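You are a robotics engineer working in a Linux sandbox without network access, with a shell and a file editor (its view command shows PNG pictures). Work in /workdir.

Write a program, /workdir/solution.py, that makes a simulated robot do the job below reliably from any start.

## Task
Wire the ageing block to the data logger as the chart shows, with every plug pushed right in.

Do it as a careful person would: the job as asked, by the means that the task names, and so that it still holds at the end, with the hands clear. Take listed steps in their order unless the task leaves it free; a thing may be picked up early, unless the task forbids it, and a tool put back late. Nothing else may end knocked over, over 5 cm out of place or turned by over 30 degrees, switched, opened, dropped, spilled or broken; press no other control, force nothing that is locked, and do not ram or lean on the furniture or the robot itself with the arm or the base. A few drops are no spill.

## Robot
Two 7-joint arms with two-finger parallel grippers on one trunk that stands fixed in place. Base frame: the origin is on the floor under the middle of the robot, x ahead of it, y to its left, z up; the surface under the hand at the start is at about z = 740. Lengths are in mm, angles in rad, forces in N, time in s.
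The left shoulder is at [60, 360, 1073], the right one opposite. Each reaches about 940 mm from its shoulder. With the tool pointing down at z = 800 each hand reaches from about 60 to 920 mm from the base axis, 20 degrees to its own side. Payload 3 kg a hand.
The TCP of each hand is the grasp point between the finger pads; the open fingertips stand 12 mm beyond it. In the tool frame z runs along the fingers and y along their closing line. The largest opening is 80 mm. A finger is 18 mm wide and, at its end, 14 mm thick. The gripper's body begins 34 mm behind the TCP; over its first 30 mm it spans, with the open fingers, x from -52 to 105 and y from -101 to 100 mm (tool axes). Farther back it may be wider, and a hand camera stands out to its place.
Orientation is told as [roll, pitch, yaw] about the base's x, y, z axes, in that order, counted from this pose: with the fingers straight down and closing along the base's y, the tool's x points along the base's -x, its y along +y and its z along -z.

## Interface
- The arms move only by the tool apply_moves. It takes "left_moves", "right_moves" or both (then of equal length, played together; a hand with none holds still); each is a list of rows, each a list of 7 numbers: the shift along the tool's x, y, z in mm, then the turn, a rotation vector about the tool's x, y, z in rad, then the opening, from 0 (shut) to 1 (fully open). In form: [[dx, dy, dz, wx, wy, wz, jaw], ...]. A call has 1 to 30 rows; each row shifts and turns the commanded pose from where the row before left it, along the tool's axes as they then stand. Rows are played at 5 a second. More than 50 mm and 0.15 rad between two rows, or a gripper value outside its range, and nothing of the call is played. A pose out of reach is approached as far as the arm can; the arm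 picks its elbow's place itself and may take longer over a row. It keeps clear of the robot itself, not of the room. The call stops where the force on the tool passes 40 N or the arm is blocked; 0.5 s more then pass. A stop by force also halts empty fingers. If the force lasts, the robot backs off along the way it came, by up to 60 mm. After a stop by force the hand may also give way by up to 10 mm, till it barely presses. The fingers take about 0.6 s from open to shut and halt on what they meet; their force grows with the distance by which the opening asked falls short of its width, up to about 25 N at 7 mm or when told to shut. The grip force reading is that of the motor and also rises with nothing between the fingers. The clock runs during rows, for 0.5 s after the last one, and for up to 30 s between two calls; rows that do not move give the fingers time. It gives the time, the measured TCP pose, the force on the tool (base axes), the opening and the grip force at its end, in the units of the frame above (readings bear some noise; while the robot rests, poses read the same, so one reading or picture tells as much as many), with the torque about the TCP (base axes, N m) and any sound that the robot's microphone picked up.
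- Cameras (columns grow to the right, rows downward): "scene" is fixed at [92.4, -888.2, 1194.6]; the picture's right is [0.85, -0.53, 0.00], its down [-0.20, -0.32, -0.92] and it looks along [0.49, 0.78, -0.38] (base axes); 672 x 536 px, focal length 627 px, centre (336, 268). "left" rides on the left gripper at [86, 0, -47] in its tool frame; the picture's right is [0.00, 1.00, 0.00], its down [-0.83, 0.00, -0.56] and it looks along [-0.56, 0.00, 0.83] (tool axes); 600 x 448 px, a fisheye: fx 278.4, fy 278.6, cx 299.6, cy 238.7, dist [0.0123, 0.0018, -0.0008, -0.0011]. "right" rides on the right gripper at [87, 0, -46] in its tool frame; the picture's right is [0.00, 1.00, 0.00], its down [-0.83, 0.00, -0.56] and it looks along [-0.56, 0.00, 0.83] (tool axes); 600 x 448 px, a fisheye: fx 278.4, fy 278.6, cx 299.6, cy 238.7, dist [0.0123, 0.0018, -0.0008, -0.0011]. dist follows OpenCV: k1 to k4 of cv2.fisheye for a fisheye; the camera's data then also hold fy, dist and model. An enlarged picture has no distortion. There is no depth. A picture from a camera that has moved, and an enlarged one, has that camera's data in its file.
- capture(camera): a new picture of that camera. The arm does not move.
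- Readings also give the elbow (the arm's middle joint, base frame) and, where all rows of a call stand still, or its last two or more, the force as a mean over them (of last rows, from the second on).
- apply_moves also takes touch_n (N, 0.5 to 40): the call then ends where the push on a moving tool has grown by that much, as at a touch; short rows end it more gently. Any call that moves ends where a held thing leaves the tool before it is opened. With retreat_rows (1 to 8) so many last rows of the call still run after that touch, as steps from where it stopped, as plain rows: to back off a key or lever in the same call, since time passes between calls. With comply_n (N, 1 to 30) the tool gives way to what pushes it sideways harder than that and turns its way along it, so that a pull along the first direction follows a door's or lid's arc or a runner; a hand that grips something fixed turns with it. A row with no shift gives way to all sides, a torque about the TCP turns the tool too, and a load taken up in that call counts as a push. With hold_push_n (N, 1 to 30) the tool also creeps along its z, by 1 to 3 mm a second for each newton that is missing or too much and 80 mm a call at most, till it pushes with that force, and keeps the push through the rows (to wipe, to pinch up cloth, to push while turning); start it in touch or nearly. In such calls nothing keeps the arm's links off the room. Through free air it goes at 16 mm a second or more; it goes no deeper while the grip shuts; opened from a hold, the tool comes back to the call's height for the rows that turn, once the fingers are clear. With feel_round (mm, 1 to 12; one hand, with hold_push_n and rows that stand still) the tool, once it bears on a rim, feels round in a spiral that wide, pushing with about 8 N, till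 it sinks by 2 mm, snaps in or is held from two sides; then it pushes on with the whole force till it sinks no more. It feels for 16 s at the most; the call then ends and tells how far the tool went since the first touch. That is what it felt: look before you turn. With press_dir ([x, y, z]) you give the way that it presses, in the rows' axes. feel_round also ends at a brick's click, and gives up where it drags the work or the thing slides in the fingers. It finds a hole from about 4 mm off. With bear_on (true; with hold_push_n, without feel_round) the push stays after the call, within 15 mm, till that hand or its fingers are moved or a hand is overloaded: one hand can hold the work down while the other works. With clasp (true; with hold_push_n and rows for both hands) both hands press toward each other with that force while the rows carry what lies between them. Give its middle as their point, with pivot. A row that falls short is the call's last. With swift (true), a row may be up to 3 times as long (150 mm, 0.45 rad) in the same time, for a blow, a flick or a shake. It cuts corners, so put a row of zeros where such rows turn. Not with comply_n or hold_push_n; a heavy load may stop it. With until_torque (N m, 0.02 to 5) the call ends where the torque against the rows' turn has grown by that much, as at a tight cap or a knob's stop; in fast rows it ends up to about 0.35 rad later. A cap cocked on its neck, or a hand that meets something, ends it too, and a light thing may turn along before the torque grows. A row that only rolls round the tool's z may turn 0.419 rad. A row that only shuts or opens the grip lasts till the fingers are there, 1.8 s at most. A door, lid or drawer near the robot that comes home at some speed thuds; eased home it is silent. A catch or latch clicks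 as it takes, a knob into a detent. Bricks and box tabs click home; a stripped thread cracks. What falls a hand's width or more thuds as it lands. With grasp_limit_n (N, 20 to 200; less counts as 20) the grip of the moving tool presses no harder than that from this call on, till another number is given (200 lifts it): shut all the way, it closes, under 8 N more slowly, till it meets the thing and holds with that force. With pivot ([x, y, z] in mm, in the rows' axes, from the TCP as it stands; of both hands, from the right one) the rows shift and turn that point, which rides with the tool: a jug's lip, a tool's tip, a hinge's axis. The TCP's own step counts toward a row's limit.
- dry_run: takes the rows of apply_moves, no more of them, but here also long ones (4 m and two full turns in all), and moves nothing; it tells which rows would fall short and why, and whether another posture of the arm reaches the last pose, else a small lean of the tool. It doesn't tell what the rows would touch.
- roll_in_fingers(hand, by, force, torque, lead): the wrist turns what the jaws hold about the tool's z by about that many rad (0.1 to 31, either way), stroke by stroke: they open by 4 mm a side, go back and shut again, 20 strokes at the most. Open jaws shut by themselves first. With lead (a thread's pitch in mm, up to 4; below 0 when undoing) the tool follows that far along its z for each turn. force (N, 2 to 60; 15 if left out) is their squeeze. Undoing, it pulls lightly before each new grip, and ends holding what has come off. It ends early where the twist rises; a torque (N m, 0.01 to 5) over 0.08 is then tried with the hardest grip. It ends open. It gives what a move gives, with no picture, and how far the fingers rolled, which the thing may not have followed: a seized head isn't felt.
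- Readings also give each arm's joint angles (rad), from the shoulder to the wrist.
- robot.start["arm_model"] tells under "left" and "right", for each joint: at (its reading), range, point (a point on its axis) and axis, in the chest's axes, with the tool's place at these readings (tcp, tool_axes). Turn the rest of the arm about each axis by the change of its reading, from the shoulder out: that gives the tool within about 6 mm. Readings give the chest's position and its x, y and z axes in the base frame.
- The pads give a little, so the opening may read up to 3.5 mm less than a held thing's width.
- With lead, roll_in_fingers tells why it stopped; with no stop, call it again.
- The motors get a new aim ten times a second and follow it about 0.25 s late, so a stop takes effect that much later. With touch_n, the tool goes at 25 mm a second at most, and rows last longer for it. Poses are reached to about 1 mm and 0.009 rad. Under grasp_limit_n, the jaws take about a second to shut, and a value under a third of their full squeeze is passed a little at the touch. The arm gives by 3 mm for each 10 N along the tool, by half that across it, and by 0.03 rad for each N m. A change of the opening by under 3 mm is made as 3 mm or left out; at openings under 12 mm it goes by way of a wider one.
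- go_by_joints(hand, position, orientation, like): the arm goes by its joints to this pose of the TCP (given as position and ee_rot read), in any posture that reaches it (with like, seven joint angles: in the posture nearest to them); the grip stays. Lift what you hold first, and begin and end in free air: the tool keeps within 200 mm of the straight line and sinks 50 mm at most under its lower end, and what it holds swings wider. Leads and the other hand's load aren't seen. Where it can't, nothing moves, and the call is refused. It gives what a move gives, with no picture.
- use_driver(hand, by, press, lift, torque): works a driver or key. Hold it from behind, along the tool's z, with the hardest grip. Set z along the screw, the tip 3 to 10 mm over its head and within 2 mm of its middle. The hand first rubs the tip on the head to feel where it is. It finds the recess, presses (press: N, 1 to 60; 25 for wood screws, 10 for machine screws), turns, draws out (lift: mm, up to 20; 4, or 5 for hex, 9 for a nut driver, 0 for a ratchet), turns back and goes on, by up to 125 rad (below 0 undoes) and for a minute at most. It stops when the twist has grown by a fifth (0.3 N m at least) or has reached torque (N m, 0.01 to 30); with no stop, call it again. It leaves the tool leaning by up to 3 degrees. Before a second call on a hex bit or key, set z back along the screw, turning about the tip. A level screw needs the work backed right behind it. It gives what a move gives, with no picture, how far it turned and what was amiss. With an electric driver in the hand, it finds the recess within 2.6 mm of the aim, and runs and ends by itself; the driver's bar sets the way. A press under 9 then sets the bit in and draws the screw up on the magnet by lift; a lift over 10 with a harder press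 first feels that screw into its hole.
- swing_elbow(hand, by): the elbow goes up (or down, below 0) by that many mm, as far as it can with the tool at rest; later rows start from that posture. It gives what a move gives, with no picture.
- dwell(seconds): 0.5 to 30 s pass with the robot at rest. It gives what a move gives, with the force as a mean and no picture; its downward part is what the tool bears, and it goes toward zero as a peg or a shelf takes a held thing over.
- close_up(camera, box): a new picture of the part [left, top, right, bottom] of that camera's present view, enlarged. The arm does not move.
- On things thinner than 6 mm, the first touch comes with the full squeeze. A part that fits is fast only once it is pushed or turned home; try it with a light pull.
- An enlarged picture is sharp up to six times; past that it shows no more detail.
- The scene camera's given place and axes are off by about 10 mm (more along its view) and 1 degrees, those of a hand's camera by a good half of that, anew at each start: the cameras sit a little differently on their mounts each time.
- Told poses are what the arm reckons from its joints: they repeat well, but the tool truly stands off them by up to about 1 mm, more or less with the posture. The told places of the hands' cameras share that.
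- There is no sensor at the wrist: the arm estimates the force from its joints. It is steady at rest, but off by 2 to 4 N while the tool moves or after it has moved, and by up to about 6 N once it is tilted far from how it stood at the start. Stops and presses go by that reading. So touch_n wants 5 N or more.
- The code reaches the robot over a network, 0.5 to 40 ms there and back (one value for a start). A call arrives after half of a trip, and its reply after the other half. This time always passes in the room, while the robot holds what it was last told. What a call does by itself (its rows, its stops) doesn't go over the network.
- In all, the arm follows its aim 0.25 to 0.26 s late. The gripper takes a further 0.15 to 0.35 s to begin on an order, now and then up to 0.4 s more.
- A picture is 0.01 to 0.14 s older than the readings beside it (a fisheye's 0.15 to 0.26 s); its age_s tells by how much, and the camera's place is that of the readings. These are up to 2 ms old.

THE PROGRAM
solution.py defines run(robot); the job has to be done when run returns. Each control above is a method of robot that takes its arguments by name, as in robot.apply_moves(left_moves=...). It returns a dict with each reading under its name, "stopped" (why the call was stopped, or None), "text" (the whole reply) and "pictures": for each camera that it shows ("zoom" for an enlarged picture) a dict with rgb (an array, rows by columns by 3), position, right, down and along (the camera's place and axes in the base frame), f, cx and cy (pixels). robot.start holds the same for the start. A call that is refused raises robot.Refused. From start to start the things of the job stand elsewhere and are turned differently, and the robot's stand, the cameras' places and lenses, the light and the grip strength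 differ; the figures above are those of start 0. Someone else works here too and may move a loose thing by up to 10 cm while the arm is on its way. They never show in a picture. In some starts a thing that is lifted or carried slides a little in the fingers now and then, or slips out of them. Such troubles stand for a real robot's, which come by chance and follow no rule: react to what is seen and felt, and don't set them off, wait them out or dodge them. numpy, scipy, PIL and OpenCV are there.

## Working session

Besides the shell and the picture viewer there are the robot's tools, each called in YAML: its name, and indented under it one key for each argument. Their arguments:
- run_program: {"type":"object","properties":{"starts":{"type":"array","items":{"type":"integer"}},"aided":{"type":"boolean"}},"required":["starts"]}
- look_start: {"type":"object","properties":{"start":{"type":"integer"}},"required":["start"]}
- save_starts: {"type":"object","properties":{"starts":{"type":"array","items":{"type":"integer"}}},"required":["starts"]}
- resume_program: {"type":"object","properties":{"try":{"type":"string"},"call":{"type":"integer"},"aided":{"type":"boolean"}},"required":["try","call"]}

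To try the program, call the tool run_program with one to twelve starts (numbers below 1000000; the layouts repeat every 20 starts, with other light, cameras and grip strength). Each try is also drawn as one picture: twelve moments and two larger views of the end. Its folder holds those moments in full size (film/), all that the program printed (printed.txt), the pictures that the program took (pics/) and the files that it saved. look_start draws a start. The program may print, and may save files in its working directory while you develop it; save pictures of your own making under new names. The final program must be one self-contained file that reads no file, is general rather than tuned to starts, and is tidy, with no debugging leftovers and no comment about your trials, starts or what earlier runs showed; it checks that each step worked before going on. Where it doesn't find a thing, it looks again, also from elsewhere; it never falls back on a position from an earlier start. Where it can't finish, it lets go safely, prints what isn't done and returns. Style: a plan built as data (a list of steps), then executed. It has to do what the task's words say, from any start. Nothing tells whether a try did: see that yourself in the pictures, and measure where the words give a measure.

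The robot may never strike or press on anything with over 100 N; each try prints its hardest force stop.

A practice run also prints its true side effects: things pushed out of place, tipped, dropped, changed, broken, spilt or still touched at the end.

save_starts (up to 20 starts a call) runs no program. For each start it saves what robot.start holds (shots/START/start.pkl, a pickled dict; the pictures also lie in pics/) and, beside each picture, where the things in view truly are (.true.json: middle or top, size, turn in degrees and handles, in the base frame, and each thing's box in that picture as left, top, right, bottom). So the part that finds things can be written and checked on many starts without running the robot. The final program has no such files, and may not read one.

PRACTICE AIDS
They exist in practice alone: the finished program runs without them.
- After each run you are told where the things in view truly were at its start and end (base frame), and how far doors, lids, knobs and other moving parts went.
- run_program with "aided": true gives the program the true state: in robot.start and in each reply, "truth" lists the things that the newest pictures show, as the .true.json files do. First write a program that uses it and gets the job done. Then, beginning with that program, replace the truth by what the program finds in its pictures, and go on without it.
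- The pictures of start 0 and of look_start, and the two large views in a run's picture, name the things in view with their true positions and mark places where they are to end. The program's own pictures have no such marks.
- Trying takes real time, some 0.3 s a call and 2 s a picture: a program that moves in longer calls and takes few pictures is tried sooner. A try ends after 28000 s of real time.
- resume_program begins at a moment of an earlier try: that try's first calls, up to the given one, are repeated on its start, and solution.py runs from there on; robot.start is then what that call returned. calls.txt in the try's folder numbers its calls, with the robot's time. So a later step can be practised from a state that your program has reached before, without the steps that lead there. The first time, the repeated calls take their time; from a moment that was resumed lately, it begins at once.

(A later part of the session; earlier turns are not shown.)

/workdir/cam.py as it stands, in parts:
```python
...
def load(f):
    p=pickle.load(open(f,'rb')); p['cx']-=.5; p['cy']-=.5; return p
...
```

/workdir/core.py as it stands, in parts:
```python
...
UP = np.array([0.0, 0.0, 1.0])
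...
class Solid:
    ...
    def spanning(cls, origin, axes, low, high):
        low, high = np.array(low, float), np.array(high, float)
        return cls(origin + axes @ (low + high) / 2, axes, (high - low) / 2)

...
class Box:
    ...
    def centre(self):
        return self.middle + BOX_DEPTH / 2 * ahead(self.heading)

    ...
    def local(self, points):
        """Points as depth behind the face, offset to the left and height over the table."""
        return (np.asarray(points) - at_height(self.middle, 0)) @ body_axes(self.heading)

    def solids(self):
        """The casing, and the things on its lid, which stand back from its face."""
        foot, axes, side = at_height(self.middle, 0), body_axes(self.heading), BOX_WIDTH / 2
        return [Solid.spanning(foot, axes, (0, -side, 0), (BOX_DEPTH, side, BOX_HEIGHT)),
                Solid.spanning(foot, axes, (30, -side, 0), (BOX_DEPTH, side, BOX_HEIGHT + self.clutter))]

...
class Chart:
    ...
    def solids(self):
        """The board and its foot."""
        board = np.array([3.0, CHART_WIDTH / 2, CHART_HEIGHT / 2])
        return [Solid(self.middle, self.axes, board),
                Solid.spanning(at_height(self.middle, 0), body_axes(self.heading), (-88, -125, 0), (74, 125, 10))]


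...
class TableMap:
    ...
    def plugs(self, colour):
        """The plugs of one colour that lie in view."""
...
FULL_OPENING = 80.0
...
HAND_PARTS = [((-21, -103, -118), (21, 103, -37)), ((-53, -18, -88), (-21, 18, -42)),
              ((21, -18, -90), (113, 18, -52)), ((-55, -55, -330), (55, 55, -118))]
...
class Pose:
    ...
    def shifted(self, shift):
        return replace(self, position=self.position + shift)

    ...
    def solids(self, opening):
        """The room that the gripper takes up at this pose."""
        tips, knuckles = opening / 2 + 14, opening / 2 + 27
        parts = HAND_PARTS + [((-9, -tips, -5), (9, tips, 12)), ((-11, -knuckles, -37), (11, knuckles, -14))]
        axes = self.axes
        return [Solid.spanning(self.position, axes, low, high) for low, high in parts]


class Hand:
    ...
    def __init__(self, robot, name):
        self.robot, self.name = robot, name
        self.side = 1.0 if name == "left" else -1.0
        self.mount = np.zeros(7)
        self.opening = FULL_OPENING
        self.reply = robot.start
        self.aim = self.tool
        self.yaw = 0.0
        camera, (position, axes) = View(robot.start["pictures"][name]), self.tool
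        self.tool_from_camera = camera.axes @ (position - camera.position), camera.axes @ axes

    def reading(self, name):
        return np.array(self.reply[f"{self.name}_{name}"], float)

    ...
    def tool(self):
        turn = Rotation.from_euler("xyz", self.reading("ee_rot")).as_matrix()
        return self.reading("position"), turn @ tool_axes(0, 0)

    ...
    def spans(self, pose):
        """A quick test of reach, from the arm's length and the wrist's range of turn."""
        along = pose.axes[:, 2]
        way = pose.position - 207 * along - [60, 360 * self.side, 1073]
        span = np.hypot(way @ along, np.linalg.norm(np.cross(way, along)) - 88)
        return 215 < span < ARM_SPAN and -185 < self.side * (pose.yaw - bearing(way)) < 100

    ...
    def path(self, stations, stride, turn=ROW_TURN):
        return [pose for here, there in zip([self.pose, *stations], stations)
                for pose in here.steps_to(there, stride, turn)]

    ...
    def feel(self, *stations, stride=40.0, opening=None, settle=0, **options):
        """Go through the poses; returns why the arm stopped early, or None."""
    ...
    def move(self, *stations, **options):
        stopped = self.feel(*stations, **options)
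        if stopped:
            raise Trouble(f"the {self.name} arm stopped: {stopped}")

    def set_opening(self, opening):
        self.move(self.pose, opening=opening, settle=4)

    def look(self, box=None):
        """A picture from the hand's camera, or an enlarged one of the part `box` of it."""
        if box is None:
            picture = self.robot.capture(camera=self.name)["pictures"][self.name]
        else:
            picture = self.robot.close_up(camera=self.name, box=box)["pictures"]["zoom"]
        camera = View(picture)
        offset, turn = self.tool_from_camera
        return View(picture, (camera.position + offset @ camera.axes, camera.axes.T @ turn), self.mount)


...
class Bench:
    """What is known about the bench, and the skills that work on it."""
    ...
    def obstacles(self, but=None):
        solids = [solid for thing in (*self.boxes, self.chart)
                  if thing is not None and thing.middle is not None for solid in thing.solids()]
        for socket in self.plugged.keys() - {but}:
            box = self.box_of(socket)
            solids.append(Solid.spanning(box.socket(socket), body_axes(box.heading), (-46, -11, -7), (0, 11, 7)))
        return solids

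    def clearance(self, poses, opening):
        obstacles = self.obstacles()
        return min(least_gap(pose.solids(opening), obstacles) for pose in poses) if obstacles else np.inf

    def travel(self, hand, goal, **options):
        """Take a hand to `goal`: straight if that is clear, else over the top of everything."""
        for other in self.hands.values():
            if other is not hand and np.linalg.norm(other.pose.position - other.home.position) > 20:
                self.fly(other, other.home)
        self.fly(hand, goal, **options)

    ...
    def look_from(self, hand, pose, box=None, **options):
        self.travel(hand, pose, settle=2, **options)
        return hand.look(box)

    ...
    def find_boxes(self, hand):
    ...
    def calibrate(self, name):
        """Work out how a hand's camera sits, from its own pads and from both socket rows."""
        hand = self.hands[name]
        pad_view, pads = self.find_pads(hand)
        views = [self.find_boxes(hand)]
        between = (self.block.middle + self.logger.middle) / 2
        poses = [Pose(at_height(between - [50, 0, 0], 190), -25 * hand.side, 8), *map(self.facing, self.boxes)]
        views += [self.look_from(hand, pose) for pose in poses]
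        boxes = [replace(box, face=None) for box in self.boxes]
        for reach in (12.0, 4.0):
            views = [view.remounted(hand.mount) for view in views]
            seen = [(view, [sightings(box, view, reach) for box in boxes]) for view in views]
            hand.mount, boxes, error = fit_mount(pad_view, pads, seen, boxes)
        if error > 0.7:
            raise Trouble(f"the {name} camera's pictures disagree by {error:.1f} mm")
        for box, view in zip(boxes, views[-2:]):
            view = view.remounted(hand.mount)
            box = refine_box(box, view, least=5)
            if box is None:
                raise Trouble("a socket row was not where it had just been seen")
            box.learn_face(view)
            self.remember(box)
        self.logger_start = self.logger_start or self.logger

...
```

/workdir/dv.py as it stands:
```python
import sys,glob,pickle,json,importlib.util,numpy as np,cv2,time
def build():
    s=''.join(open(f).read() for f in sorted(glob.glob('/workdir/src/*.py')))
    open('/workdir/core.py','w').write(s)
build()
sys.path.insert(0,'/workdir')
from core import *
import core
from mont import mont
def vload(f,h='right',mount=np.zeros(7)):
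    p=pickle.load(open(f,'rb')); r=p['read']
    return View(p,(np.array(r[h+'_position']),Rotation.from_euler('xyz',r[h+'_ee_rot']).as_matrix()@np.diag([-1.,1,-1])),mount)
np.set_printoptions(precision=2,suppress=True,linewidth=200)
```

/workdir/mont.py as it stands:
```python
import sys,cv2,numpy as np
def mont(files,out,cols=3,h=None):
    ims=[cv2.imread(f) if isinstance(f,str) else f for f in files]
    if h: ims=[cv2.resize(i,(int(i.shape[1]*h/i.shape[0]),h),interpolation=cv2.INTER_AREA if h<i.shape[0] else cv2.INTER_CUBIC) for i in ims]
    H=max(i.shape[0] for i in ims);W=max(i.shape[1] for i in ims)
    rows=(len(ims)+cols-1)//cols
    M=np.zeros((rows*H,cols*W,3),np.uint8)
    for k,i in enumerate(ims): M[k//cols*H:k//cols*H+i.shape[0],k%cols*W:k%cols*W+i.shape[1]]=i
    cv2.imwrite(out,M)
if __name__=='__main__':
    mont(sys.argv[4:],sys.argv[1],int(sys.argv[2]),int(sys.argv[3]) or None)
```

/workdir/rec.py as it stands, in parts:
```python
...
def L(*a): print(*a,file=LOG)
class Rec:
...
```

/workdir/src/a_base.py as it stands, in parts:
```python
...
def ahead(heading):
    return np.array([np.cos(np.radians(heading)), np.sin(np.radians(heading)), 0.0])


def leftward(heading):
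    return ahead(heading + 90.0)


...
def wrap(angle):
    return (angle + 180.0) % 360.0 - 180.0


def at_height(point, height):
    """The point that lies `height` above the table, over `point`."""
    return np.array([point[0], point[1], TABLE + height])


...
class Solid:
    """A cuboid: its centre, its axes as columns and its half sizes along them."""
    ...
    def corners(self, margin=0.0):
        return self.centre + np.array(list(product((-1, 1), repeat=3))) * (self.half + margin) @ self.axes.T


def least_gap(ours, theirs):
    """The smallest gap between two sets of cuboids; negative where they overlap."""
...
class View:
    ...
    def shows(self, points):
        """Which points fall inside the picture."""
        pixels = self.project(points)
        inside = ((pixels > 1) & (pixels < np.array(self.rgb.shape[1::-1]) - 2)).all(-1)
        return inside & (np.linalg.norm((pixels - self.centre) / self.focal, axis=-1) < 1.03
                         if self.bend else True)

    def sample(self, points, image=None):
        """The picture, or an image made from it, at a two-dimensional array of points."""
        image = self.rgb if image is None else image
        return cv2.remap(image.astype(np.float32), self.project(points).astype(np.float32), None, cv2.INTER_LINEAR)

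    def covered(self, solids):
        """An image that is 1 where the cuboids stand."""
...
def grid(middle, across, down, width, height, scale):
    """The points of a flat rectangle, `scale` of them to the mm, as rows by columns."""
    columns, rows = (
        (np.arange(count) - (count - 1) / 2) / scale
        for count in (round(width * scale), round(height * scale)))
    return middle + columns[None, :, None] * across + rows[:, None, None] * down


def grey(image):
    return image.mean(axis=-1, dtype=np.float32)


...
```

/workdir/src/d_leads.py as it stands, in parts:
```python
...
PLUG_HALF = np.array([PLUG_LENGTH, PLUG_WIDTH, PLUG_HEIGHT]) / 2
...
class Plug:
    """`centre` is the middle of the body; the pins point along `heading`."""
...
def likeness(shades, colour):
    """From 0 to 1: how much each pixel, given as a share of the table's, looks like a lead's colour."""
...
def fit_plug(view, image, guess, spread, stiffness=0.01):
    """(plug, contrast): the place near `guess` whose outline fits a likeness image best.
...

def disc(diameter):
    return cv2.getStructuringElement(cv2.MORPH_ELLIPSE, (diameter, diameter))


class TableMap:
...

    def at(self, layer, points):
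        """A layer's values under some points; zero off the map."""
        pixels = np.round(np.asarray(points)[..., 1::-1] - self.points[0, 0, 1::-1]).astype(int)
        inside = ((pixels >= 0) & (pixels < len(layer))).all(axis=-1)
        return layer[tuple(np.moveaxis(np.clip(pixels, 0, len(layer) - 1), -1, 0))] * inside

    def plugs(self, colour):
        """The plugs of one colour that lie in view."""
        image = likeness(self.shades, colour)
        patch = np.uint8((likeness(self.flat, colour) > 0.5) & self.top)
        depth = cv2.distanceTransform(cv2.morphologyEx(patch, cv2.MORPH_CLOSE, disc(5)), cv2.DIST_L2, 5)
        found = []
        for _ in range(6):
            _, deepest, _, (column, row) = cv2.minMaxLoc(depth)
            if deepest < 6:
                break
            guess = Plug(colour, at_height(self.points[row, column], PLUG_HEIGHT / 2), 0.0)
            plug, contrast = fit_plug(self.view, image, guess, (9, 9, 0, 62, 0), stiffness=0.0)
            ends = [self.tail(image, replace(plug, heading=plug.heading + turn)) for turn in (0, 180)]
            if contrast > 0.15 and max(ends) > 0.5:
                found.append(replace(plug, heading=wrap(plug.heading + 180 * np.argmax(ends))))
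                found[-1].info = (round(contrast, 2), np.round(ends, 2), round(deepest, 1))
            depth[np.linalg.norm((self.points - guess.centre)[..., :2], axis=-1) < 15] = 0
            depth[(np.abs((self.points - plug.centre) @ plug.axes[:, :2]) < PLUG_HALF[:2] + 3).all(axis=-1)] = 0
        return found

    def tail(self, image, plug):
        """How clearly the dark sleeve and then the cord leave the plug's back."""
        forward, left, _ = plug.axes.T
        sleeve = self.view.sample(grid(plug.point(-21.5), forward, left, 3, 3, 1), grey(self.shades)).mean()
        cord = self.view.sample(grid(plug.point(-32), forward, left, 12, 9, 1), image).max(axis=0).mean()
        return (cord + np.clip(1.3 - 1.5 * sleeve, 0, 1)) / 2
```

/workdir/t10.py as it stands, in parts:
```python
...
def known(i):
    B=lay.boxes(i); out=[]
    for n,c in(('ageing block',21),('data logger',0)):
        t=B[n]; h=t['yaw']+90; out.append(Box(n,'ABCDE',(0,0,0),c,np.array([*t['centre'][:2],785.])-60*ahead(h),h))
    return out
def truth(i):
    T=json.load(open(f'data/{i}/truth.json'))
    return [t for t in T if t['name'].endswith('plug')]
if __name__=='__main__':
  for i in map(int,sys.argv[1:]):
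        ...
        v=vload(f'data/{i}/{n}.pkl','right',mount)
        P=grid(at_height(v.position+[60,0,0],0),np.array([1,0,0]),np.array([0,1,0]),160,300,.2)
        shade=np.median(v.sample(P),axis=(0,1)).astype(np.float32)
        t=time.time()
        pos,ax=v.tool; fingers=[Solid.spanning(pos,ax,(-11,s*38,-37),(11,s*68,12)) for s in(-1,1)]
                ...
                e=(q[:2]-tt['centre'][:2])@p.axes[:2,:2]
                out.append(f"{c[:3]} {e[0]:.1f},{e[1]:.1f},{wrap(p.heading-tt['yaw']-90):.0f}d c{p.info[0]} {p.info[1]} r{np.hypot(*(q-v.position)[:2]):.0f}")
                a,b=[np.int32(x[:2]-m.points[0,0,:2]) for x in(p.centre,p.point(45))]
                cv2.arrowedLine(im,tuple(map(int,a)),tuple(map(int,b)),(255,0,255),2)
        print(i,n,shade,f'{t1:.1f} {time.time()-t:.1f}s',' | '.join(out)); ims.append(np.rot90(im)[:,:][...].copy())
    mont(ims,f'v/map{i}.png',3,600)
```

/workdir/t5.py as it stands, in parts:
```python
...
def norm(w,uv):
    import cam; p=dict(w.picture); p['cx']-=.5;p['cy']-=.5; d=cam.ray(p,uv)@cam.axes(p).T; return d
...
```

View /workdir/v/m.png

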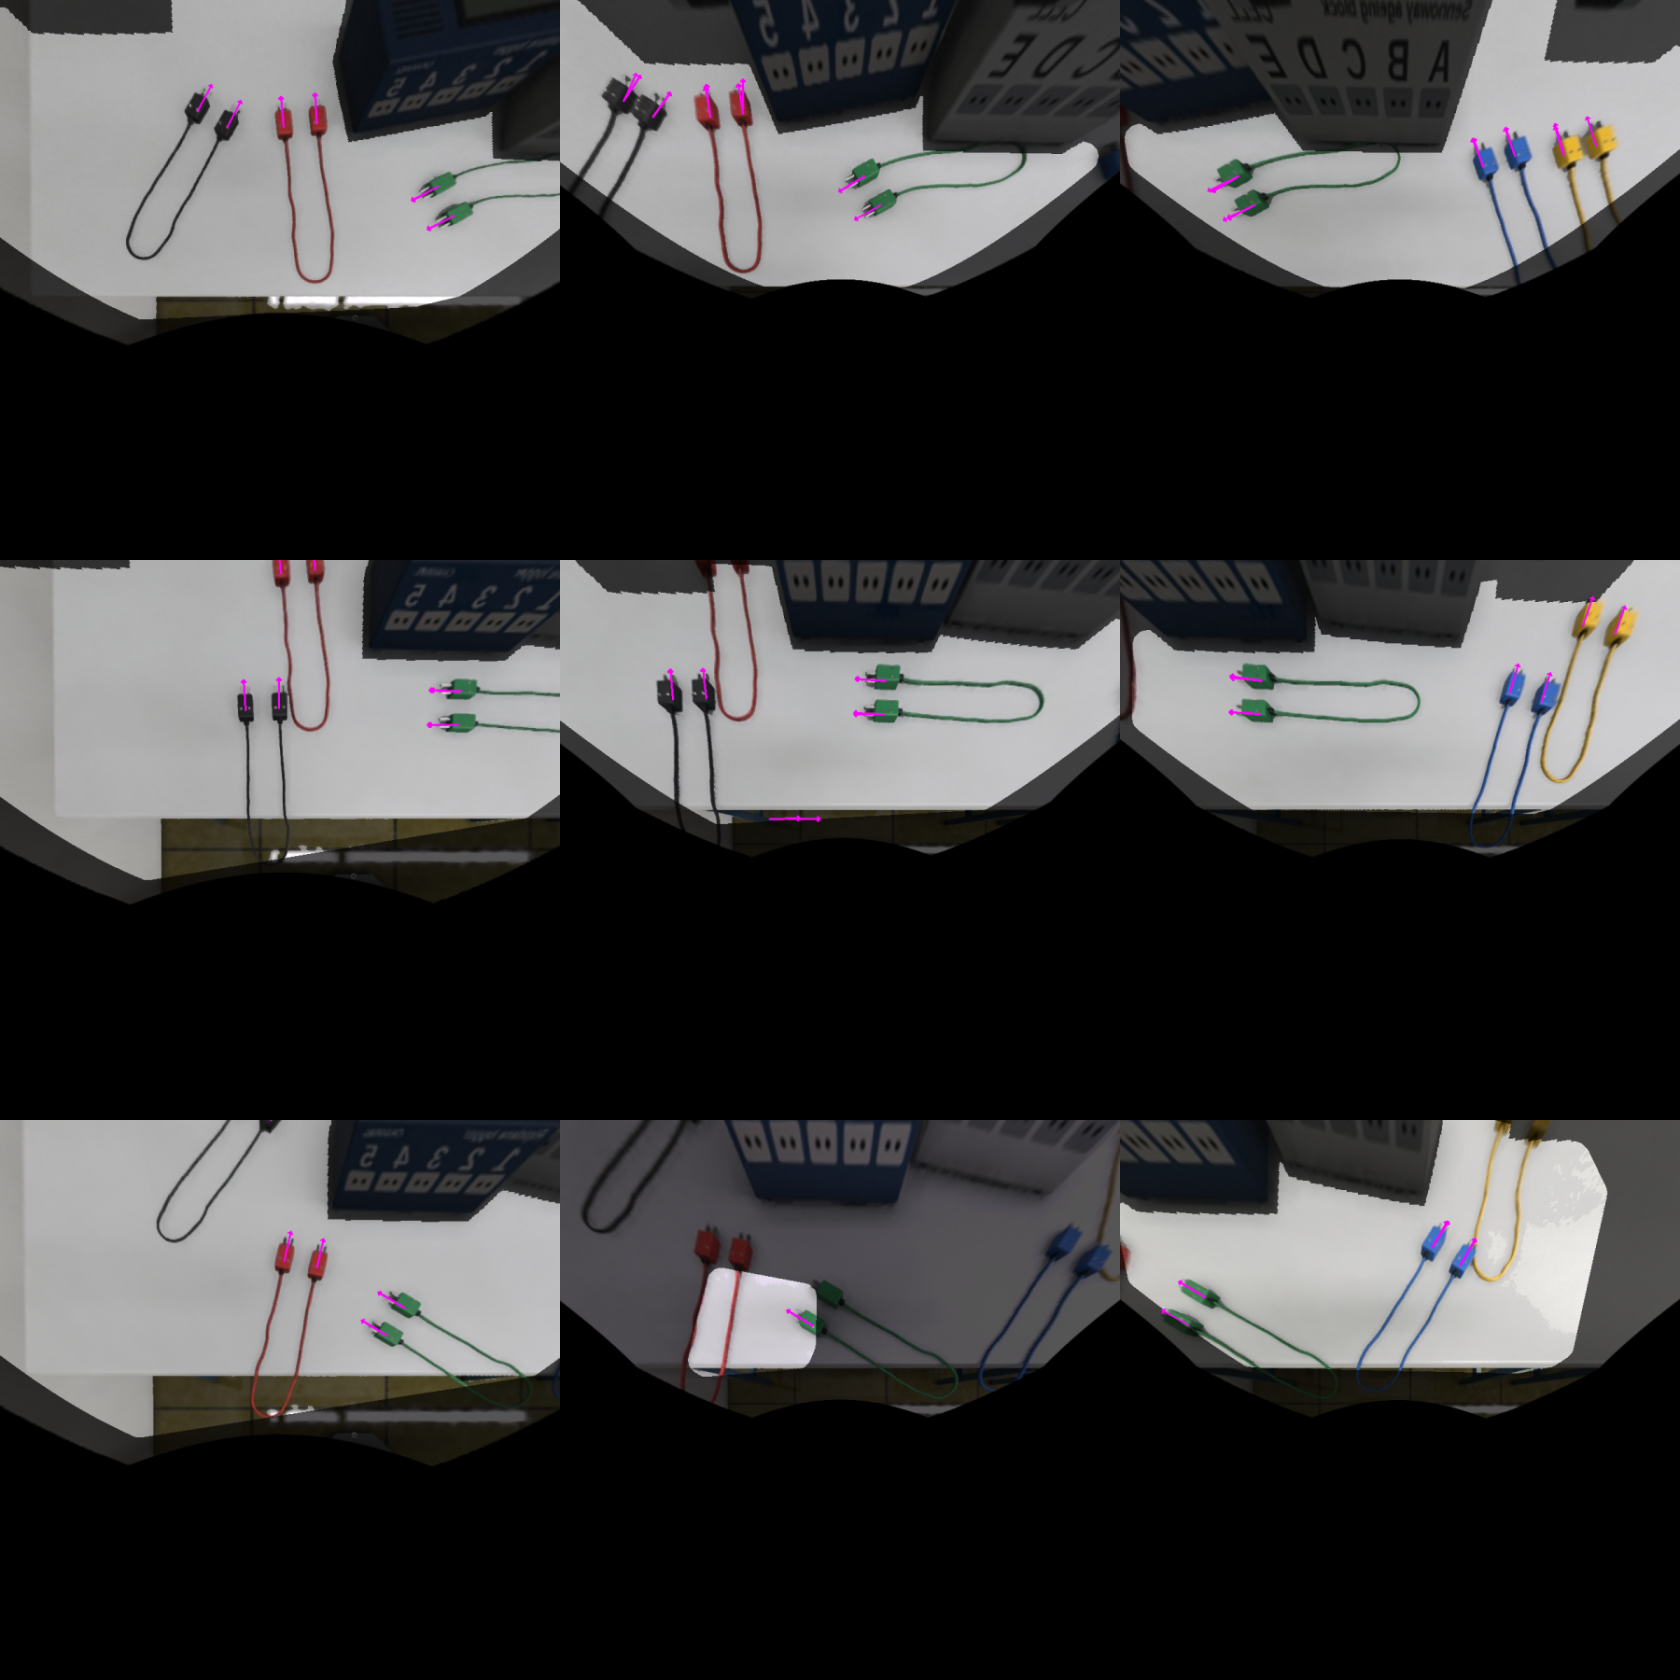

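```bash
cd /workdir && python - <<'E'
s=open('/workdir/src/d_leads.py').read()
a=s.index('def disc(diameter)'); b=s.index('    def at(self, layer')
s=s[:a]+'''def reshaped(mask, *steps):
    """A mask after closing (size above 0) or opening (below 0) it with squares, step by step."""
    for size in steps:
        mask = cv2.morphologyEx(np.uint8(mask), cv2.MORPH_CLOSE if size > 0 else cv2.MORPH_OPEN, np.ones([abs(size)] * 2))
    return mask > 0


def flat_grid(middle, width, scale):
    return grid(middle, np.array([1, 0, 0]), np.array([0, 1, 0]), width, width, scale)


def table_shade(view):
    """The colour of the table top in a picture that looks down on it."""
    points = flat_grid(at_height(view.position + [100, 0, 0], 0), 400, 0.2)
    colours = view.sample(points)[view.shows(points)]
    low, high = np.percentile(grey(colours), (55, 85))
    return np.median(colours[(grey(colours) >= low) & (grey(colours) <= high)], axis=0)


class TableMap:
    """The table as one picture shows it, laid out flat at a pixel to the mm."""

    def __init__(self, view, shade, solids, reach):
        self.view = view
        self.points = flat_grid(at_height(view.position, 3.0), 2 * reach, 1)
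        self.shades = view.rgb.astype(np.float32) / shade
        self.flat = view.sample(self.points, self.shades)
        shown = view.shows(self.points)
        hidden = shown & (view.sample(self.points, view.covered(solids)) > 0)
        level = grey(self.flat)
        lit = cv2.blur(cv2.morphologyEx(level, cv2.MORPH_CLOSE, np.ones((45, 45))), (15, 15))
        tinted = np.linalg.norm(cv2.blur(self.flat - level[..., None], (3, 3)), axis=-1) > 0.12
        plain = shown & ~tinted & (level > 0.42) & (level < 1.5) & (level > 0.6 * lit)
        self.top = reshaped(plain | hidden, 11, -41, 91) & shown & ~hidden
        self.bare = self.top & plain

'''+s[b:]
a=s.index('        patch = np.uint8((likeness'); b=s.index('    def tail(')
s=s[:a]+'''        patch = reshaped((likeness(self.flat, colour) > 0.5) & self.top, 5)
        found = []
        for _ in range(6):
            _, deepest, _, (column, row) = cv2.minMaxLoc(cv2.distanceTransform(np.uint8(patch), cv2.DIST_L2, 5))
            if deepest < 6:
                break
            guess = Plug(colour, at_height(self.points[row, column], PLUG_HEIGHT / 2), 0.0)
            plug, contrast = fit_plug(self.view, image, guess, (9, 9, 0, 62, 0), stiffness=0.0)
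            ends = [self.tail(image, replace(plug, heading=plug.heading + turn)) for turn in (0, 180)]
            if contrast > 0.15 and max(ends) > 0.5:
                found.append(replace(plug, heading=wrap(plug.heading + 180 * np.argmax(ends))))
                found[-1].info = (round(contrast, 2), np.round(ends, 2), round(deepest, 1))
            patch &= ~self.behind([Solid(place.centre, place.axes, PLUG_HALF) for place in (guess, plug)])
        return found

    def behind(self, solids):
        """The part of the map that some cuboids hide."""
        mask, eye = np.zeros(self.top.shape, np.uint8), self.view.position
        for solid in solids:
            rays = solid.corners(1.5) - eye
            shadows = eye + rays * (self.points[0, 0, 2] - eye[2]) / rays[:, 2:]
            cv2.fillConvexPoly(mask, cv2.convexHull(np.int32(np.round(shadows - self.points[0, 0])[:, :2])), 1)
        return mask > 0

'''+s[b:]
open('/workdir/src/d_leads.py','w').write(s)
s=open('/workdir/t10.py').read()
a=s.index("        P=grid(at_height"); b=s.index("        t=time.time()")
s=s[:a]+"        if n=='r0': shade=table_shade(v)\n"+s[b:]
s=s.replace("""out.append(f"{c[:3]}""","""E.append([*e,wrap(p.heading-tt['yaw']-90),p.info[0],max(p.info[1]),abs(np.diff(p.info[1])[0])])
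                if np.abs(e).max()>3.5 or abs(E[-1][2])>8: out.append(f"{c[:3]}""")
s=s.replace("""print(i,n,shade,f'{t1:.1f} {time.time()-t:.1f}s',' | '.join(out));""","""
        seen=[t['name'][:3] for t in T if m.at(m.top,t['centre']) and np.hypot(*(t['centre']-v.position)[:2])<380]
        if out or len(E)-n0<len(seen): print(i,n,shade,len(E)-n0,len(seen),' | '.join(out))
        n0=len(E);""").replace("if __name__=='__main__':","E=[];n0=0\nif __name__=='__main__':")
s+="  print(len(E),np.percentile(E,[0,2,16,50,84,98,100],axis=0))\n"
open('/workdir/t10.py','w').write(s)
E
python t10.py $(seq 0 19) 2>&1 | cut -c1-260
```

```text
0 r4 [130.64 135.38 127.86] 7 6 red 9.3,1.0,135d c0.16 [0.55 0.6 ] r486
1 r3 [128.22 131.44 125.58] 4 2 gre -3.5,1.5,-1d c0.43 [0.27 0.94] r172
1 r4 [128.22 131.44 125.58] 3 0 yel 1.4,3.7,-1d c0.16 [0.63 0.2 ] r459 | yel 1.0,3.9,1d c0.18 [0.68 0.07] r414 | gre -4.0,1.4,6d c0.27 [0.85 0.33] r418
3 r0 [128.94 131.   121.19] 5 6 
3 r3 [128.94 131.   121.19] 6 4 bla 0.8,-2.3,-9d c0.25 [0.9  0.59] r393 | bla 0.9,-2.6,-10d c0.25 [0.87 0.55] r424
4 r3 [138.81 153.67 157.09] 5 3 bla 11.8,161.7,4d c0.17 [0.77 0.71] r345
5 r0 [120.02 117.72 117.28] 6 5 red 4.8,2.3,3d c0.18 [0.75 0.18] r390
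5 r3 [120.02 117.72 117.28] 6 4 red 3.8,-1.1,-5d c0.23 [0.83 0.51] r410 | red 4.4,-0.0,-1d c0.25 [0.78 0.49] r402
5 r4 [120.02 117.72 117.28] 6 3 bla -0.6,-0.1,-10d c0.17 [0.98 0.79] r489
6 r0 [132.68 134.02 130.26] 4 4 bla 3.1,-2.9,-9d c0.19 [0.68 0.49] r440
6 r3 [132.68 134.02 130.26] 5 4 bla 3.9,-6.1,-7d c0.21 [0.89 0.57] r425
6 r4 [132.68 134.02 130.26] 4 2 blu 0.5,-1.8,9d c0.17 [0.68 0.23] r438 | blu -2.0,-0.3,17d c0.17 [0.61 0.33] r402
7 r0 [138.33 142.12 136.37] 4 3 bla 1.2,-4.3,-4d c0.26 [0.89 0.63] r433
12 r3 [110.58 117.17 111.63] 6 4 bla 1.7,-2.3,-9d c0.28 [0.96 0.57] r436 | bla 0.9,-3.1,-12d c0.25 [0.96 0.61] r410
14 r4 [101.36 108.09 112.12] 4 2 yel 2.4,5.5,6d c0.17 [0.67 0.14] r439 | yel 1.0,3.8,5d c0.18 [0.68 0.17] r401
16 r4 [114.36 116.97 113.67] 4 2 yel -0.2,4.4,4d c0.16 [0.69 0.11] r461
18 r3 [103.75 107.38 100.29] 6 5 bla 1.9,-7.4,-30d c0.24 [0.73 0.68] r313
19 r0 [ 97.46 108.88 107.5 ] 7 6 bla 169.5,-0.2,178d c0.23 [0.04 0.55] r125
297 [[ -4.    -7.37 -29.57   0.16   0.52   0.02]
 [ -2.3   -2.92  -8.62   0.17   0.56   0.11]
 [ -0.86  -1.19  -2.93   0.2    0.7    0.32]
 [  0.04   0.01  -0.24   0.28   0.86   0.5 ]
 [  1.37   0.99   2.66   0.36   0.96   0.64]
 [  3.84   3.38   6.88   0.48   1.     0.78]
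 [169.47 161.66 178.25   0.6    1.     0.85]]
```

```bash
cd /workdir && cat > t11.py <<'E'
from t10 import *
class H(Hand):
    def __init__(s,n): s.name=n; s.side=1 if n=='left' else -1
hs=[H('left'),H('right')]
for i in range(20):
    T=truth(i)
    for f in glob.glob(f'shots/{i}/**/*.true.json',recursive=True):
        j=json.load(open(f)); j=j['things'] if isinstance(j,dict) else j
        T+=[t for t in j if t['name'].endswith('plug')]
    T={(t['name'],tuple(t['centre'])):t for t in T}
    bx=known(i); ob=[s for b in bx for s in b.solids()]; out=[]
    for (n,c),t in sorted(T.items()):
        h=wrap(t['yaw']+90); p=Pose(at_height(np.array(c)-11*ahead(h),16),h,20)
        g=least_gap(p.solids(34),ob); r=''.join(x.name[0] for x in hs if any(x.spans(replace(p,yaw=h+k)) for k in(-360,0,360)))
        if g<6 or not r or n.startswith('green'): out.append(f"{n[:3]}({c[0]:.0f},{c[1]:.0f},{h:.0f}) gap{g:.0f} {r}"+(f" d{-bx[1].local(c)[0]:.0f}" if n[0]=='g' else ''))
    print(i,len(T),' | '.join(out))
E
python t11.py
```

```text
0 10 gre(502,-131,-119) gap6 l d147 | gre(545,-156,-119) gap-37 l d100 | red(639,-384,-7) gap-5 r | red(645,-335,-7) gap-25 r
1 10 blu(815,228,-22) gap-20 l | gre(534,-256,-105) gap34 l d148 | gre(583,-269,-105) gap-15 l d99 | red(854,-314,2) gap-17 r | red(856,-364,2) gap-13 r
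2 10 bla(704,-354,-15) gap-15 r | gre(458,-209,-108) gap91 l d206 | gre(506,-224,-108) gap42 l d157 | yel(769,267,-4) gap-50 l | yel(772,317,-4) gap-2 l
3 10 bla(720,-356,6) gap2 r | blu(674,298,34) gap-34 l | blu(702,256,33) gap-76 l | gre(441,-92,-88) gap82 l d203 | gre(491,-90,-88) gap32 l d155
4 10 blu(595,272,23) gap-41 lr | gre(510,-125,-115) gap-0 l d119 | gre(555,-146,-115) gap-46 l d72 | red(798,-296,-20) gap-14 r
5 10 gre(452,-133,-126) gap32 l d154 | gre(492,-163,-126) gap-10 l d111 | red(762,-275,-8) gap-12 r
6 10 bla(789,-256,39) gap-9 r | blu(733,297,-14) gap-53 l | blu(745,345,-14) gap-6 l | gre(512,-75,-121) gap76 l d209 | gre(555,-100,-121) gap36 l d168
7 10 blu(797,357,10) gap-17 l | blu(806,307,10) gap-45 l | gre(510,-17,-126) gap48 l d170 | gre(551,-46,-125) gap5 l d126 | red(726,-249,11) gap-46 r | red(735,-298,11) gap1 r
8 10 gre(557,16,-89) gap63 l d166 | gre(606,6,-87) gap14 l d117 | red(775,-297,3) gap-12 r | red(778,-246,-1) gap-47 r
9 10 gre(568,-111,-88) gap5 l d108 | gre(618,-110,-88) gap-45 l d57 | red(804,-323,-6) gap-29 r
10 10 gre(429,-107,-65) gap48 l d138 | gre(474,-86,-65) gap8 l d93
11 10 blu(761,315,6) gap3 l | blu(766,264,7) gap-49 l | gre(620,-151,-82) gap46 l d147 | gre(670,-144,-82) gap-4 l d97 | yel(886,255,-14) gap-36 l
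12 10 bla(742,-376,0) gap-28 r | gre(419,-190,-80) gap71 l d185 | gre(468,-181,-80) gap37 l d136
13 10 blu(823,184,9) gap-23 l | blu(830,135,9) gap-72 l | gre(506,-242,-103) gap79 l d191 | gre(555,-254,-103) gap29 l d141
14 10 gre(430,-240,-93) gap43 l d145 | gre(480,-243,-93) gap-7 l d95
15 10 gre(489,-222,-59) gap94 lr d181 | gre(532,-197,-59) gap51 lr d138 | yel(801,260,23) gap-20 l
16 10 blu(702,359,7) gap-4 l | blu(708,310,7) gap-9 l | gre(381,41,-95) gap45 l d148 | gre(431,37,-95) gap7 l d98
17 10 blu(717,370,21) gap-9 l | gre(561,54,-107) gap29 l d141 | gre(609,39,-107) gap-21 l d91 | red(710,-238,-8) gap6 r | red(717,-188,-8) gap-44 r | yel(908,480,19) gap43 
18 10 bla(665,-300,21) gap-46 r | bla(683,-347,21) gap0 r | blu(532,279,2) gap-19 lr | blu(534,229,2) gap-44 lr | gre(409,-142,-87) gap41 l d146 | gre(459,-139,-87) gap-6 l d96 | yel(674,278,23) gap-13 l
19 10 bla(681,-400,-10) gap-8 r | bla(690,-351,-10) gap-56 r | gre(415,-282,-83) gap68 l d170 | gre(464,-275,-83) gap19 l d121 | red(563,-361,-15) gap-1 r
```

```bash
cd /workdir && python - <<'E'
s=open('/workdir/src/d_leads.py').read()
s=s.rstrip('\n')+'''

    def cord(self, plug):
        """(point, heading toward the plug) every 6 mm along its cord, as far as it can be followed."""
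        image = cv2.blur(likeness(self.flat, plug.colour) * self.top, (3, 3))
        point, heading, course, lost = plug.point(-26), plug.heading, [], 0
        turns, steps = np.arange(-40, 41, 4), np.arange(3, 19, 3)[:, None]
        while len(course) < 75 and lost < 4:
            ways = np.array([ahead(heading + turn) for turn in turns])
            evidence = self.at(image, point - steps * ways[:, None]) @ np.linspace(1.5, 0.5, 6) / 6
            best = np.argmax(evidence - 0.002 * np.abs(turns))
            point, heading = point - 6 * ways[best], heading + turns[best]
            lost = lost + 1 if evidence[best] < 0.2 else 0
            course.append((at_height(point, 2.0), heading))
        return course[:len(course) - lost]


'''
open('/workdir/src/d_leads.py','w').write(s)
s=open('/workdir/src/e_hand.py').read()
s=s.replace('''        tips, knuckles = opening / 2 + 14, opening / 2 + 27
        parts = HAND_PARTS + [((-9, -tips, -5), (9, tips, 12)), ((-11, -knuckles, -37), (11, knuckles, -14))]
        axes = self.axes
        return [Solid.spanning(self.position, axes, low, high) for low, high in parts]
''','''        tips, knuckles = opening / 2 + 14, opening / 2 + 27
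        parts = HAND_PARTS + [((-9, -tips, -5), (9, tips, 12)), ((-11, -knuckles, -37), (11, knuckles, -14))]
        axes = self.axes
        return [Solid.spanning(self.position, axes, low, high) for low, high in parts]
''')
s=s.replace('''    def look(self, box=None):''','''    def fingers(self):
        position, axes = self.tool
        return [Solid(position + axes @ [0, side * (self.width / 2 + 14), -14], axes, np.array([11, 15, 26]))
                for side in (-1, 1)]

    def look(self, box=None):''').replace('''        self.mount = np.zeros(7)
''','''        self.mount = np.zeros(7)
        self.shade = None       # the table's colour to this camera
''')
open('/workdir/src/e_hand.py','w').write(s)
s=open('/workdir/src/f_bench.py').read()
s=s.replace('''        views = [self.find_boxes(hand)]''','''        hand.shade = table_shade(pad_view)
        views = [self.find_boxes(hand)]''')
s=s.rstrip('\n')+'''

    def overhead(self, hand, point, height):
        """A pose from which the hand's camera looks down on a point from `height`; None if there is none."""
        for back in (0.2, 0.45, 0.7, 1.0):
            pose = Pose(np.zeros(3), 0.0, np.degrees(np.arctan(back)) - 26)
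            pose = pose.shifted(at_height(point, height) - [back * height, 0, 0] - pose.axes @ [87, 0, -46])
            if hand.spans(pose) and self.clearance([pose], FULL_OPENING) > 20:
                return pose
        return None

    def map_from(self, hand, pose, reach=380, **options):
        view = self.look_from(hand, pose, **options)
        return TableMap(view, hand.shade, self.obstacles() + hand.fingers(), reach)
'''
open('/workdir/src/f_bench.py','w').write(s)
E
python -c "import dv"
cat > solution.py <<'E'
import sys; sys.path.insert(0,'/workdir')
from rec import *
from core import *
np.set_printoptions(precision=1,suppress=True)
def run(robot):
    r=Rec(robot); b=Bench(r); h=b.hands['right']
    b.calibrate('right')
    def see(c,pt,tag):
        m=b.map_from(h,b.overhead(h,pt,300),opening=80); P=m.plugs(c); print(tag,[(p.centre[:2],round(p.heading),p.info) for p in P])
        im=np.uint8(np.clip(m.flat*150,0,255))[...,::-1].copy(); im[~m.top]//=3
        for p in P:
            for q,_ in m.cord(p): cv2.circle(im,tuple(map(int,q[:2]-m.points[0,0,:2])),1,(255,0,255),-1)
        cv2.imwrite(tag+'.png',im.transpose(1,0,2)[::-1,::-1]); return m,P
    def slide(p,yaw,lean,d):
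        g=Pose(np.zeros(3),yaw,lean); g=g.shifted(at_height(p.centre,13)-g.axes@[9*(lean>0),0,12]); print('clear',b.clearance([g],0))
        b.travel(h,g.shifted(UP*8),opening=0,settle=2)
        s=h.feel(g.shifted(-UP*4),stride=2,touch_n=5); print(s,h.tool[0]-g.position,h.reading('force'))
        s=h.feel(h.pose.shifted(d-UP*1),stride=10); print(s,h.tool[0]-g.position,h.reading('force'))
        h.move(h.pose.shifted(UP*60))
    m,P=see('green',(520,-100),'m0'); p=max(P,key=lambda p:p.centre[0]); slide(p,b.logger.heading,0,-50*ahead(b.logger.heading))
    m,P=see('green',(520,-100),'m1'); p=max(P,key=lambda p:p.centre[0]); slide(p,b.logger.heading,25,50*ahead(b.logger.heading))
    m,P=see('green',(520,-100),'m2')
    m,P=see('red',(600,-350),'m3'); p=max(P,key=lambda p:p.centre[1]); q,hd=m.cord(p)[10]
    g=Pose(at_height(q,13.5),hd,0); print(q,hd,b.clearance([g],20))
    b.travel(h,g.shifted(UP*15),opening=20,settle=2); h.feel(g,stride=3,touch_n=6); h.set_opening(0); print(h.width)
    h.move(g.shifted(UP*6),g.shifted(UP*6-90*ahead(hd)),stride=15); print(h.width); h.set_opening(20); h.move(h.pose.shifted(UP*60))
    m,P=see('red',(600,-350),'m4')
E
```

```text
(no output)
```

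run_program:
  starts: [0]
  aided: true

```text
start 0: the program ran to its end; ended at 54 s after 35 calls; force stops 0; side effects: none; picture: runs/020_start0/film.png
truly, at the start (base frame, mm): red lead middle [504.0, -344.0, 742.0]; red plug middle [645.0, -335.0, 746.0], turned -97.0 degrees; red plug middle [639.0, -384.0, 746.0], turned -97.0 degrees; yellow lead middle [457.0, 398.0, 742.0]; yellow plug middle [597.0, 382.0, 746.0], turned -107.0 degrees; yellow plug middle [583.0, 334.0, 746.0], turned -107.0 degrees; green lead middle [561.0, -12.0, 742.0]; green plug middle [545.0, -156.0, 746.0], turned 151.0 degrees; green plug middle [502.0, -131.0, 746.0], turned 151.0 degrees; blue lead middle [442.0, 282.0, 742.0]; blue plug middle [581.0, 261.0, 746.0], turned -109.0 degrees; blue plug middle [565.0, 214.0, 746.0], turned -109.0 degrees; black lead middle [530.0, -558.0, 742.0]; black plug middle [638.0, -467.0, 746.0], turned -60.0 degrees; black plug middle [663.0, -510.0, 746.0], turned -60.0 degrees; ageing block middle [654.0, 49.0, 800.0], turned -89.0 degrees
truly, at the end (base frame, mm): red lead middle [473.0, -365.0, 742.0]; red plug middle [570.0, -309.0, 746.0], turned -96.0 degrees; red plug middle [639.0, -384.0, 746.0], turned -97.0 degrees; yellow lead middle [457.0, 398.0, 742.0]; yellow plug middle [597.0, 382.0, 746.0], turned -107.0 degrees; yellow plug middle [583.0, 334.0, 746.0], turned -107.0 degrees; green lead middle [561.0, -12.0, 742.0]; green plug middle [549.0, -158.0, 746.0], turned 155.0 degrees; green plug middle [500.0, -131.0, 746.0], turned 150.0 degrees; blue lead middle [442.0, 282.0, 742.0]; blue plug middle [581.0, 261.0, 746.0], turned -109.0 degrees; blue plug middle [565.0, 214.0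, 746.0], turned -109.0 degrees; black lead middle [530.0, -558.0, 742.0]; black plug middle [638.0, -467.0, 746.0], turned -60.0 degrees; black plug middle [663.0, -510.0, 746.0], turned -60.0 degrees; data logger middle [701.0, -190.0, 790.0], turned -101.0 degrees
m0 [(array([ 547.8, -151.5]), -120, (0.38, array([0.3, 0.9], dtype=float32), 12.4)), (array([ 504. , -127.2]), -120, (0.41, array([0.2, 0.9], dtype=float32), 11.6))]
clear 9.586478599688618
stopped in row 6 (right hand): the force on the tool changed by as much as was asked; the commanded pose now lies on the row's line, as far along as the tool got [-0.2  0.6  0.7] [0.2 0.3 0. ]
None [-49.    8.8   0.5] [ 3.6 -1.1  3. ]
m1 [(array([ 543.5, -149.9]), -121, (0.38, array([0.3, 0.8], dtype=float32), 12.4)), (array([ 502.1, -126.2]), -120, (0.43, array([0.2, 0.9], dtype=float32), 11.6))]
clear 28.03963290284132
stopped in row 6 (right hand): the force on the tool changed by as much as was asked; the commanded pose now lies on the row's line, as far along as the tool got [ 0.  -0.5  0.3] [ 1.1 -1.   0.2]
None [49.1 -9.5 -0.8] [ 1.   0.  -0.2]
m2 [(array([ 551.4, -153.4]), -114, (0.38, array([0.3, 0.9], dtype=float32), 12.8)), (array([ 501.9, -126.6]), -120, (0.44, array([0.2, 0.9], dtype=float32), 11.6))]
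m3 [(array([ 636.1, -382.7]), -7, (0.39, array([0.9, 0.3], dtype=float32), 12.0)), (array([ 641.8, -332.8]), -5, (0.35, array([0.9, 0.4], dtype=float32), 12.0))]
[ 550.5 -321.9  742. ] -9.248235853001177 31.50000000000001
3.1
3.1
m4 [(array([ 566.1, -308.2]), -6, (0.4, array([0.9, 0.3], dtype=float32), 12.0)), (array([ 636.3, -383.6]), -6, (0.38, array([0.9, 0.3], dtype=float32), 11.8))]
```

```bash
cd /workdir && cat >> rec.py <<'E'
def checkpoint(b,r,tag):
    for h in b.hands.values(): h.robot=None
    rep={n:h.reply for n,h in b.hands.items()}
    pickle.dump((r.n,b),open(f'state_{tag}.pkl','wb'))
    for h in b.hands.values(): h.robot=r
    L(f'== checkpoint {tag} call {r.n}')
def restore(r,tr,tag):
    r.n,b=pickle.load(open(f'/workdir/runs/{tr}/state_{tag}.pkl','rb'))
    for h in b.hands.values(): h.robot=r
    return b
E
python - <<'E'
s=open('/workdir/solution.py').read()
a=s.index("    m,P=see('green',(520,-100),'m0')")
s=s[:a]+'''    checkpoint(b,r,'cal')
    m,P=see('green',(520,-100),'m0'); p=max(P,key=lambda p:p.centre[0]); slide(p,b.logger.heading,0,50*leftward(p.heading)*0.5)
    m,P=see('green',(520,-100),'m1'); p=max(P,key=lambda p:p.centre[0]); slide(p,b.logger.heading,25,-25*leftward(p.heading))
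    m,P=see('green',(520,-100),'m2'); p=max(P,key=lambda p:p.centre[0]); slide(p,b.logger.heading,15,-50*ahead(b.logger.heading))
    m,P=see('green',(520,-100),'m3')
'''
s=s.replace("s=h.feel(h.pose.shifted(d-UP*1),stride=10);","h.feel(h.pose.shifted(-UP*2.5),settle=2); print(h.reading('force')); s=h.feel(h.pose.shifted(d),stride=5);")
open('/workdir/solution.py','w').write(s)
E
python mont.py v/m.png 3 600 runs/020_start0/m0.png runs/020_start0/m3.png runs/020_start0/m4.png
```

```text
(no output)
```

run_program:
  starts: [0]
  aided: true

```text
start 0: the program ran to its end; ended at 51 s after 34 calls; force stops 1, the hardest at 40 N; side effects: none; picture: runs/021_start0/film.png
truly, at the start (base frame, mm): red lead middle [504.0, -344.0, 742.0]; red plug middle [645.0, -335.0, 746.0], turned -97.0 degrees; red plug middle [639.0, -384.0, 746.0], turned -97.0 degrees; yellow lead middle [457.0, 398.0, 742.0]; yellow plug middle [597.0, 382.0, 746.0], turned -107.0 degrees; yellow plug middle [583.0, 334.0, 746.0], turned -107.0 degrees; green lead middle [561.0, -12.0, 742.0]; green plug middle [545.0, -156.0, 746.0], turned 151.0 degrees; green plug middle [502.0, -131.0, 746.0], turned 151.0 degrees; blue lead middle [442.0, 282.0, 742.0]; blue plug middle [581.0, 261.0, 746.0], turned -109.0 degrees; blue plug middle [565.0, 214.0, 746.0], turned -109.0 degrees; black lead middle [530.0, -558.0, 742.0]; black plug middle [638.0, -467.0, 746.0], turned -60.0 degrees; black plug middle [663.0, -510.0, 746.0], turned -60.0 degrees; ageing block middle [654.0, 49.0, 800.0], turned -89.0 degrees
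truly, at the end (base frame, mm): red lead middle [504.0, -344.0, 742.0]; red plug middle [645.0, -335.0, 746.0], turned -97.0 degrees; red plug middle [639.0, -384.0, 746.0], turned -97.0 degrees; yellow lead middle [457.0, 398.0, 742.0]; yellow plug middle [597.0, 382.0, 746.0], turned -107.0 degrees; yellow plug middle [583.0, 334.0, 746.0], turned -107.0 degrees; green lead middle [554.0, -9.0, 742.0]; green plug middle [514.0, -144.0, 746.0], turned 142.0 degrees; green plug middle [488.0, -127.0, 746.0], turned 145.0 degrees; blue lead middle [442.0, 282.0, 742.0]; blue plug middle [581.0, 261.0, 746.0], turned -109.0 degrees; blue plug middle [565.0, 214.0, 746.0], turned -109.0 degrees; black lead middle [530.0, -558.0, 742.0]; black plug middle [638.0, -467.0, 746.0], turned -60.0 degrees; black plug middle [663.0, -510.0, 746.0], turned -60.0 degrees; ageing block middle [654.0, 49.0, 800.0], turned -89.0 degrees
m0 [(array([ 548.2, -150.5]), -119, (0.36, array([0.3, 0.8], dtype=float32), 12.4)), (array([ 504.5, -126.4]), -120, (0.43, array([0.2, 0.9], dtype=float32), 11.6))]
clear 9.90225301993683
stopped in row 6 (right hand): the force on the tool changed by as much as was asked; the commanded pose now lies on the row's line, as far along as the tool got [ 0.2 -0.6  0.7] [1.5 0.  0.1]
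[ 3.1 -0.4  4.7]
stopped in row 4 (right hand): the force on the tool passed its limit at 40 N (the readings are from after the stop); the commanded pose is now the measured one [ 6.2 -2.4  0.7] [ 0.9  0.2 -1. ]
m1 [(array([ 551.4, -150.8]), -117, (0.41, array([0.3, 0.9], dtype=float32), 12.8)), (array([ 503.9, -126.1]), -119, (0.45, array([0.2, 0.9], dtype=float32), 11.6))]
clear 20.8991405784768
stopped in row 6 (right hand): the force on the tool changed by as much as was asked; the commanded pose now lies on the row's line, as far along as the tool got [0.  0.5 0.5] [ 1.5 -0.8  0.2]
[ 2.4 -1.   5.5]
None [-20.1  10.2   0.5] [ 6.2 -3.6  9.4]
m2 [(array([ 537.3, -144.4]), -124, (0.38, array([0.3, 0.9], dtype=float32), 12.0)), (array([ 504.4, -126.4]), -120, (0.44, array([0.2, 0.9], dtype=float32), 11.8))]
clear 25.245369512171603
stopped in row 6 (right hand): the force on the tool changed by as much as was asked; the commanded pose now lies on the row's line, as far along as the tool got [ 0.2 -0.5  0.5] [ 1.6 -1.4  0.8]
[ 2.4 -1.6  5.2]
None [-48.2   9.    0.4] [ 4.5 -1.8  7.3]
m3 [(array([ 517. , -138.9]), -128, (0.41, array([0.2, 0.9], dtype=float32), 12.0)), (array([ 490.6, -122.3]), -126, (0.45, array([0.2, 0.9], dtype=float32), 11.6))]
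```

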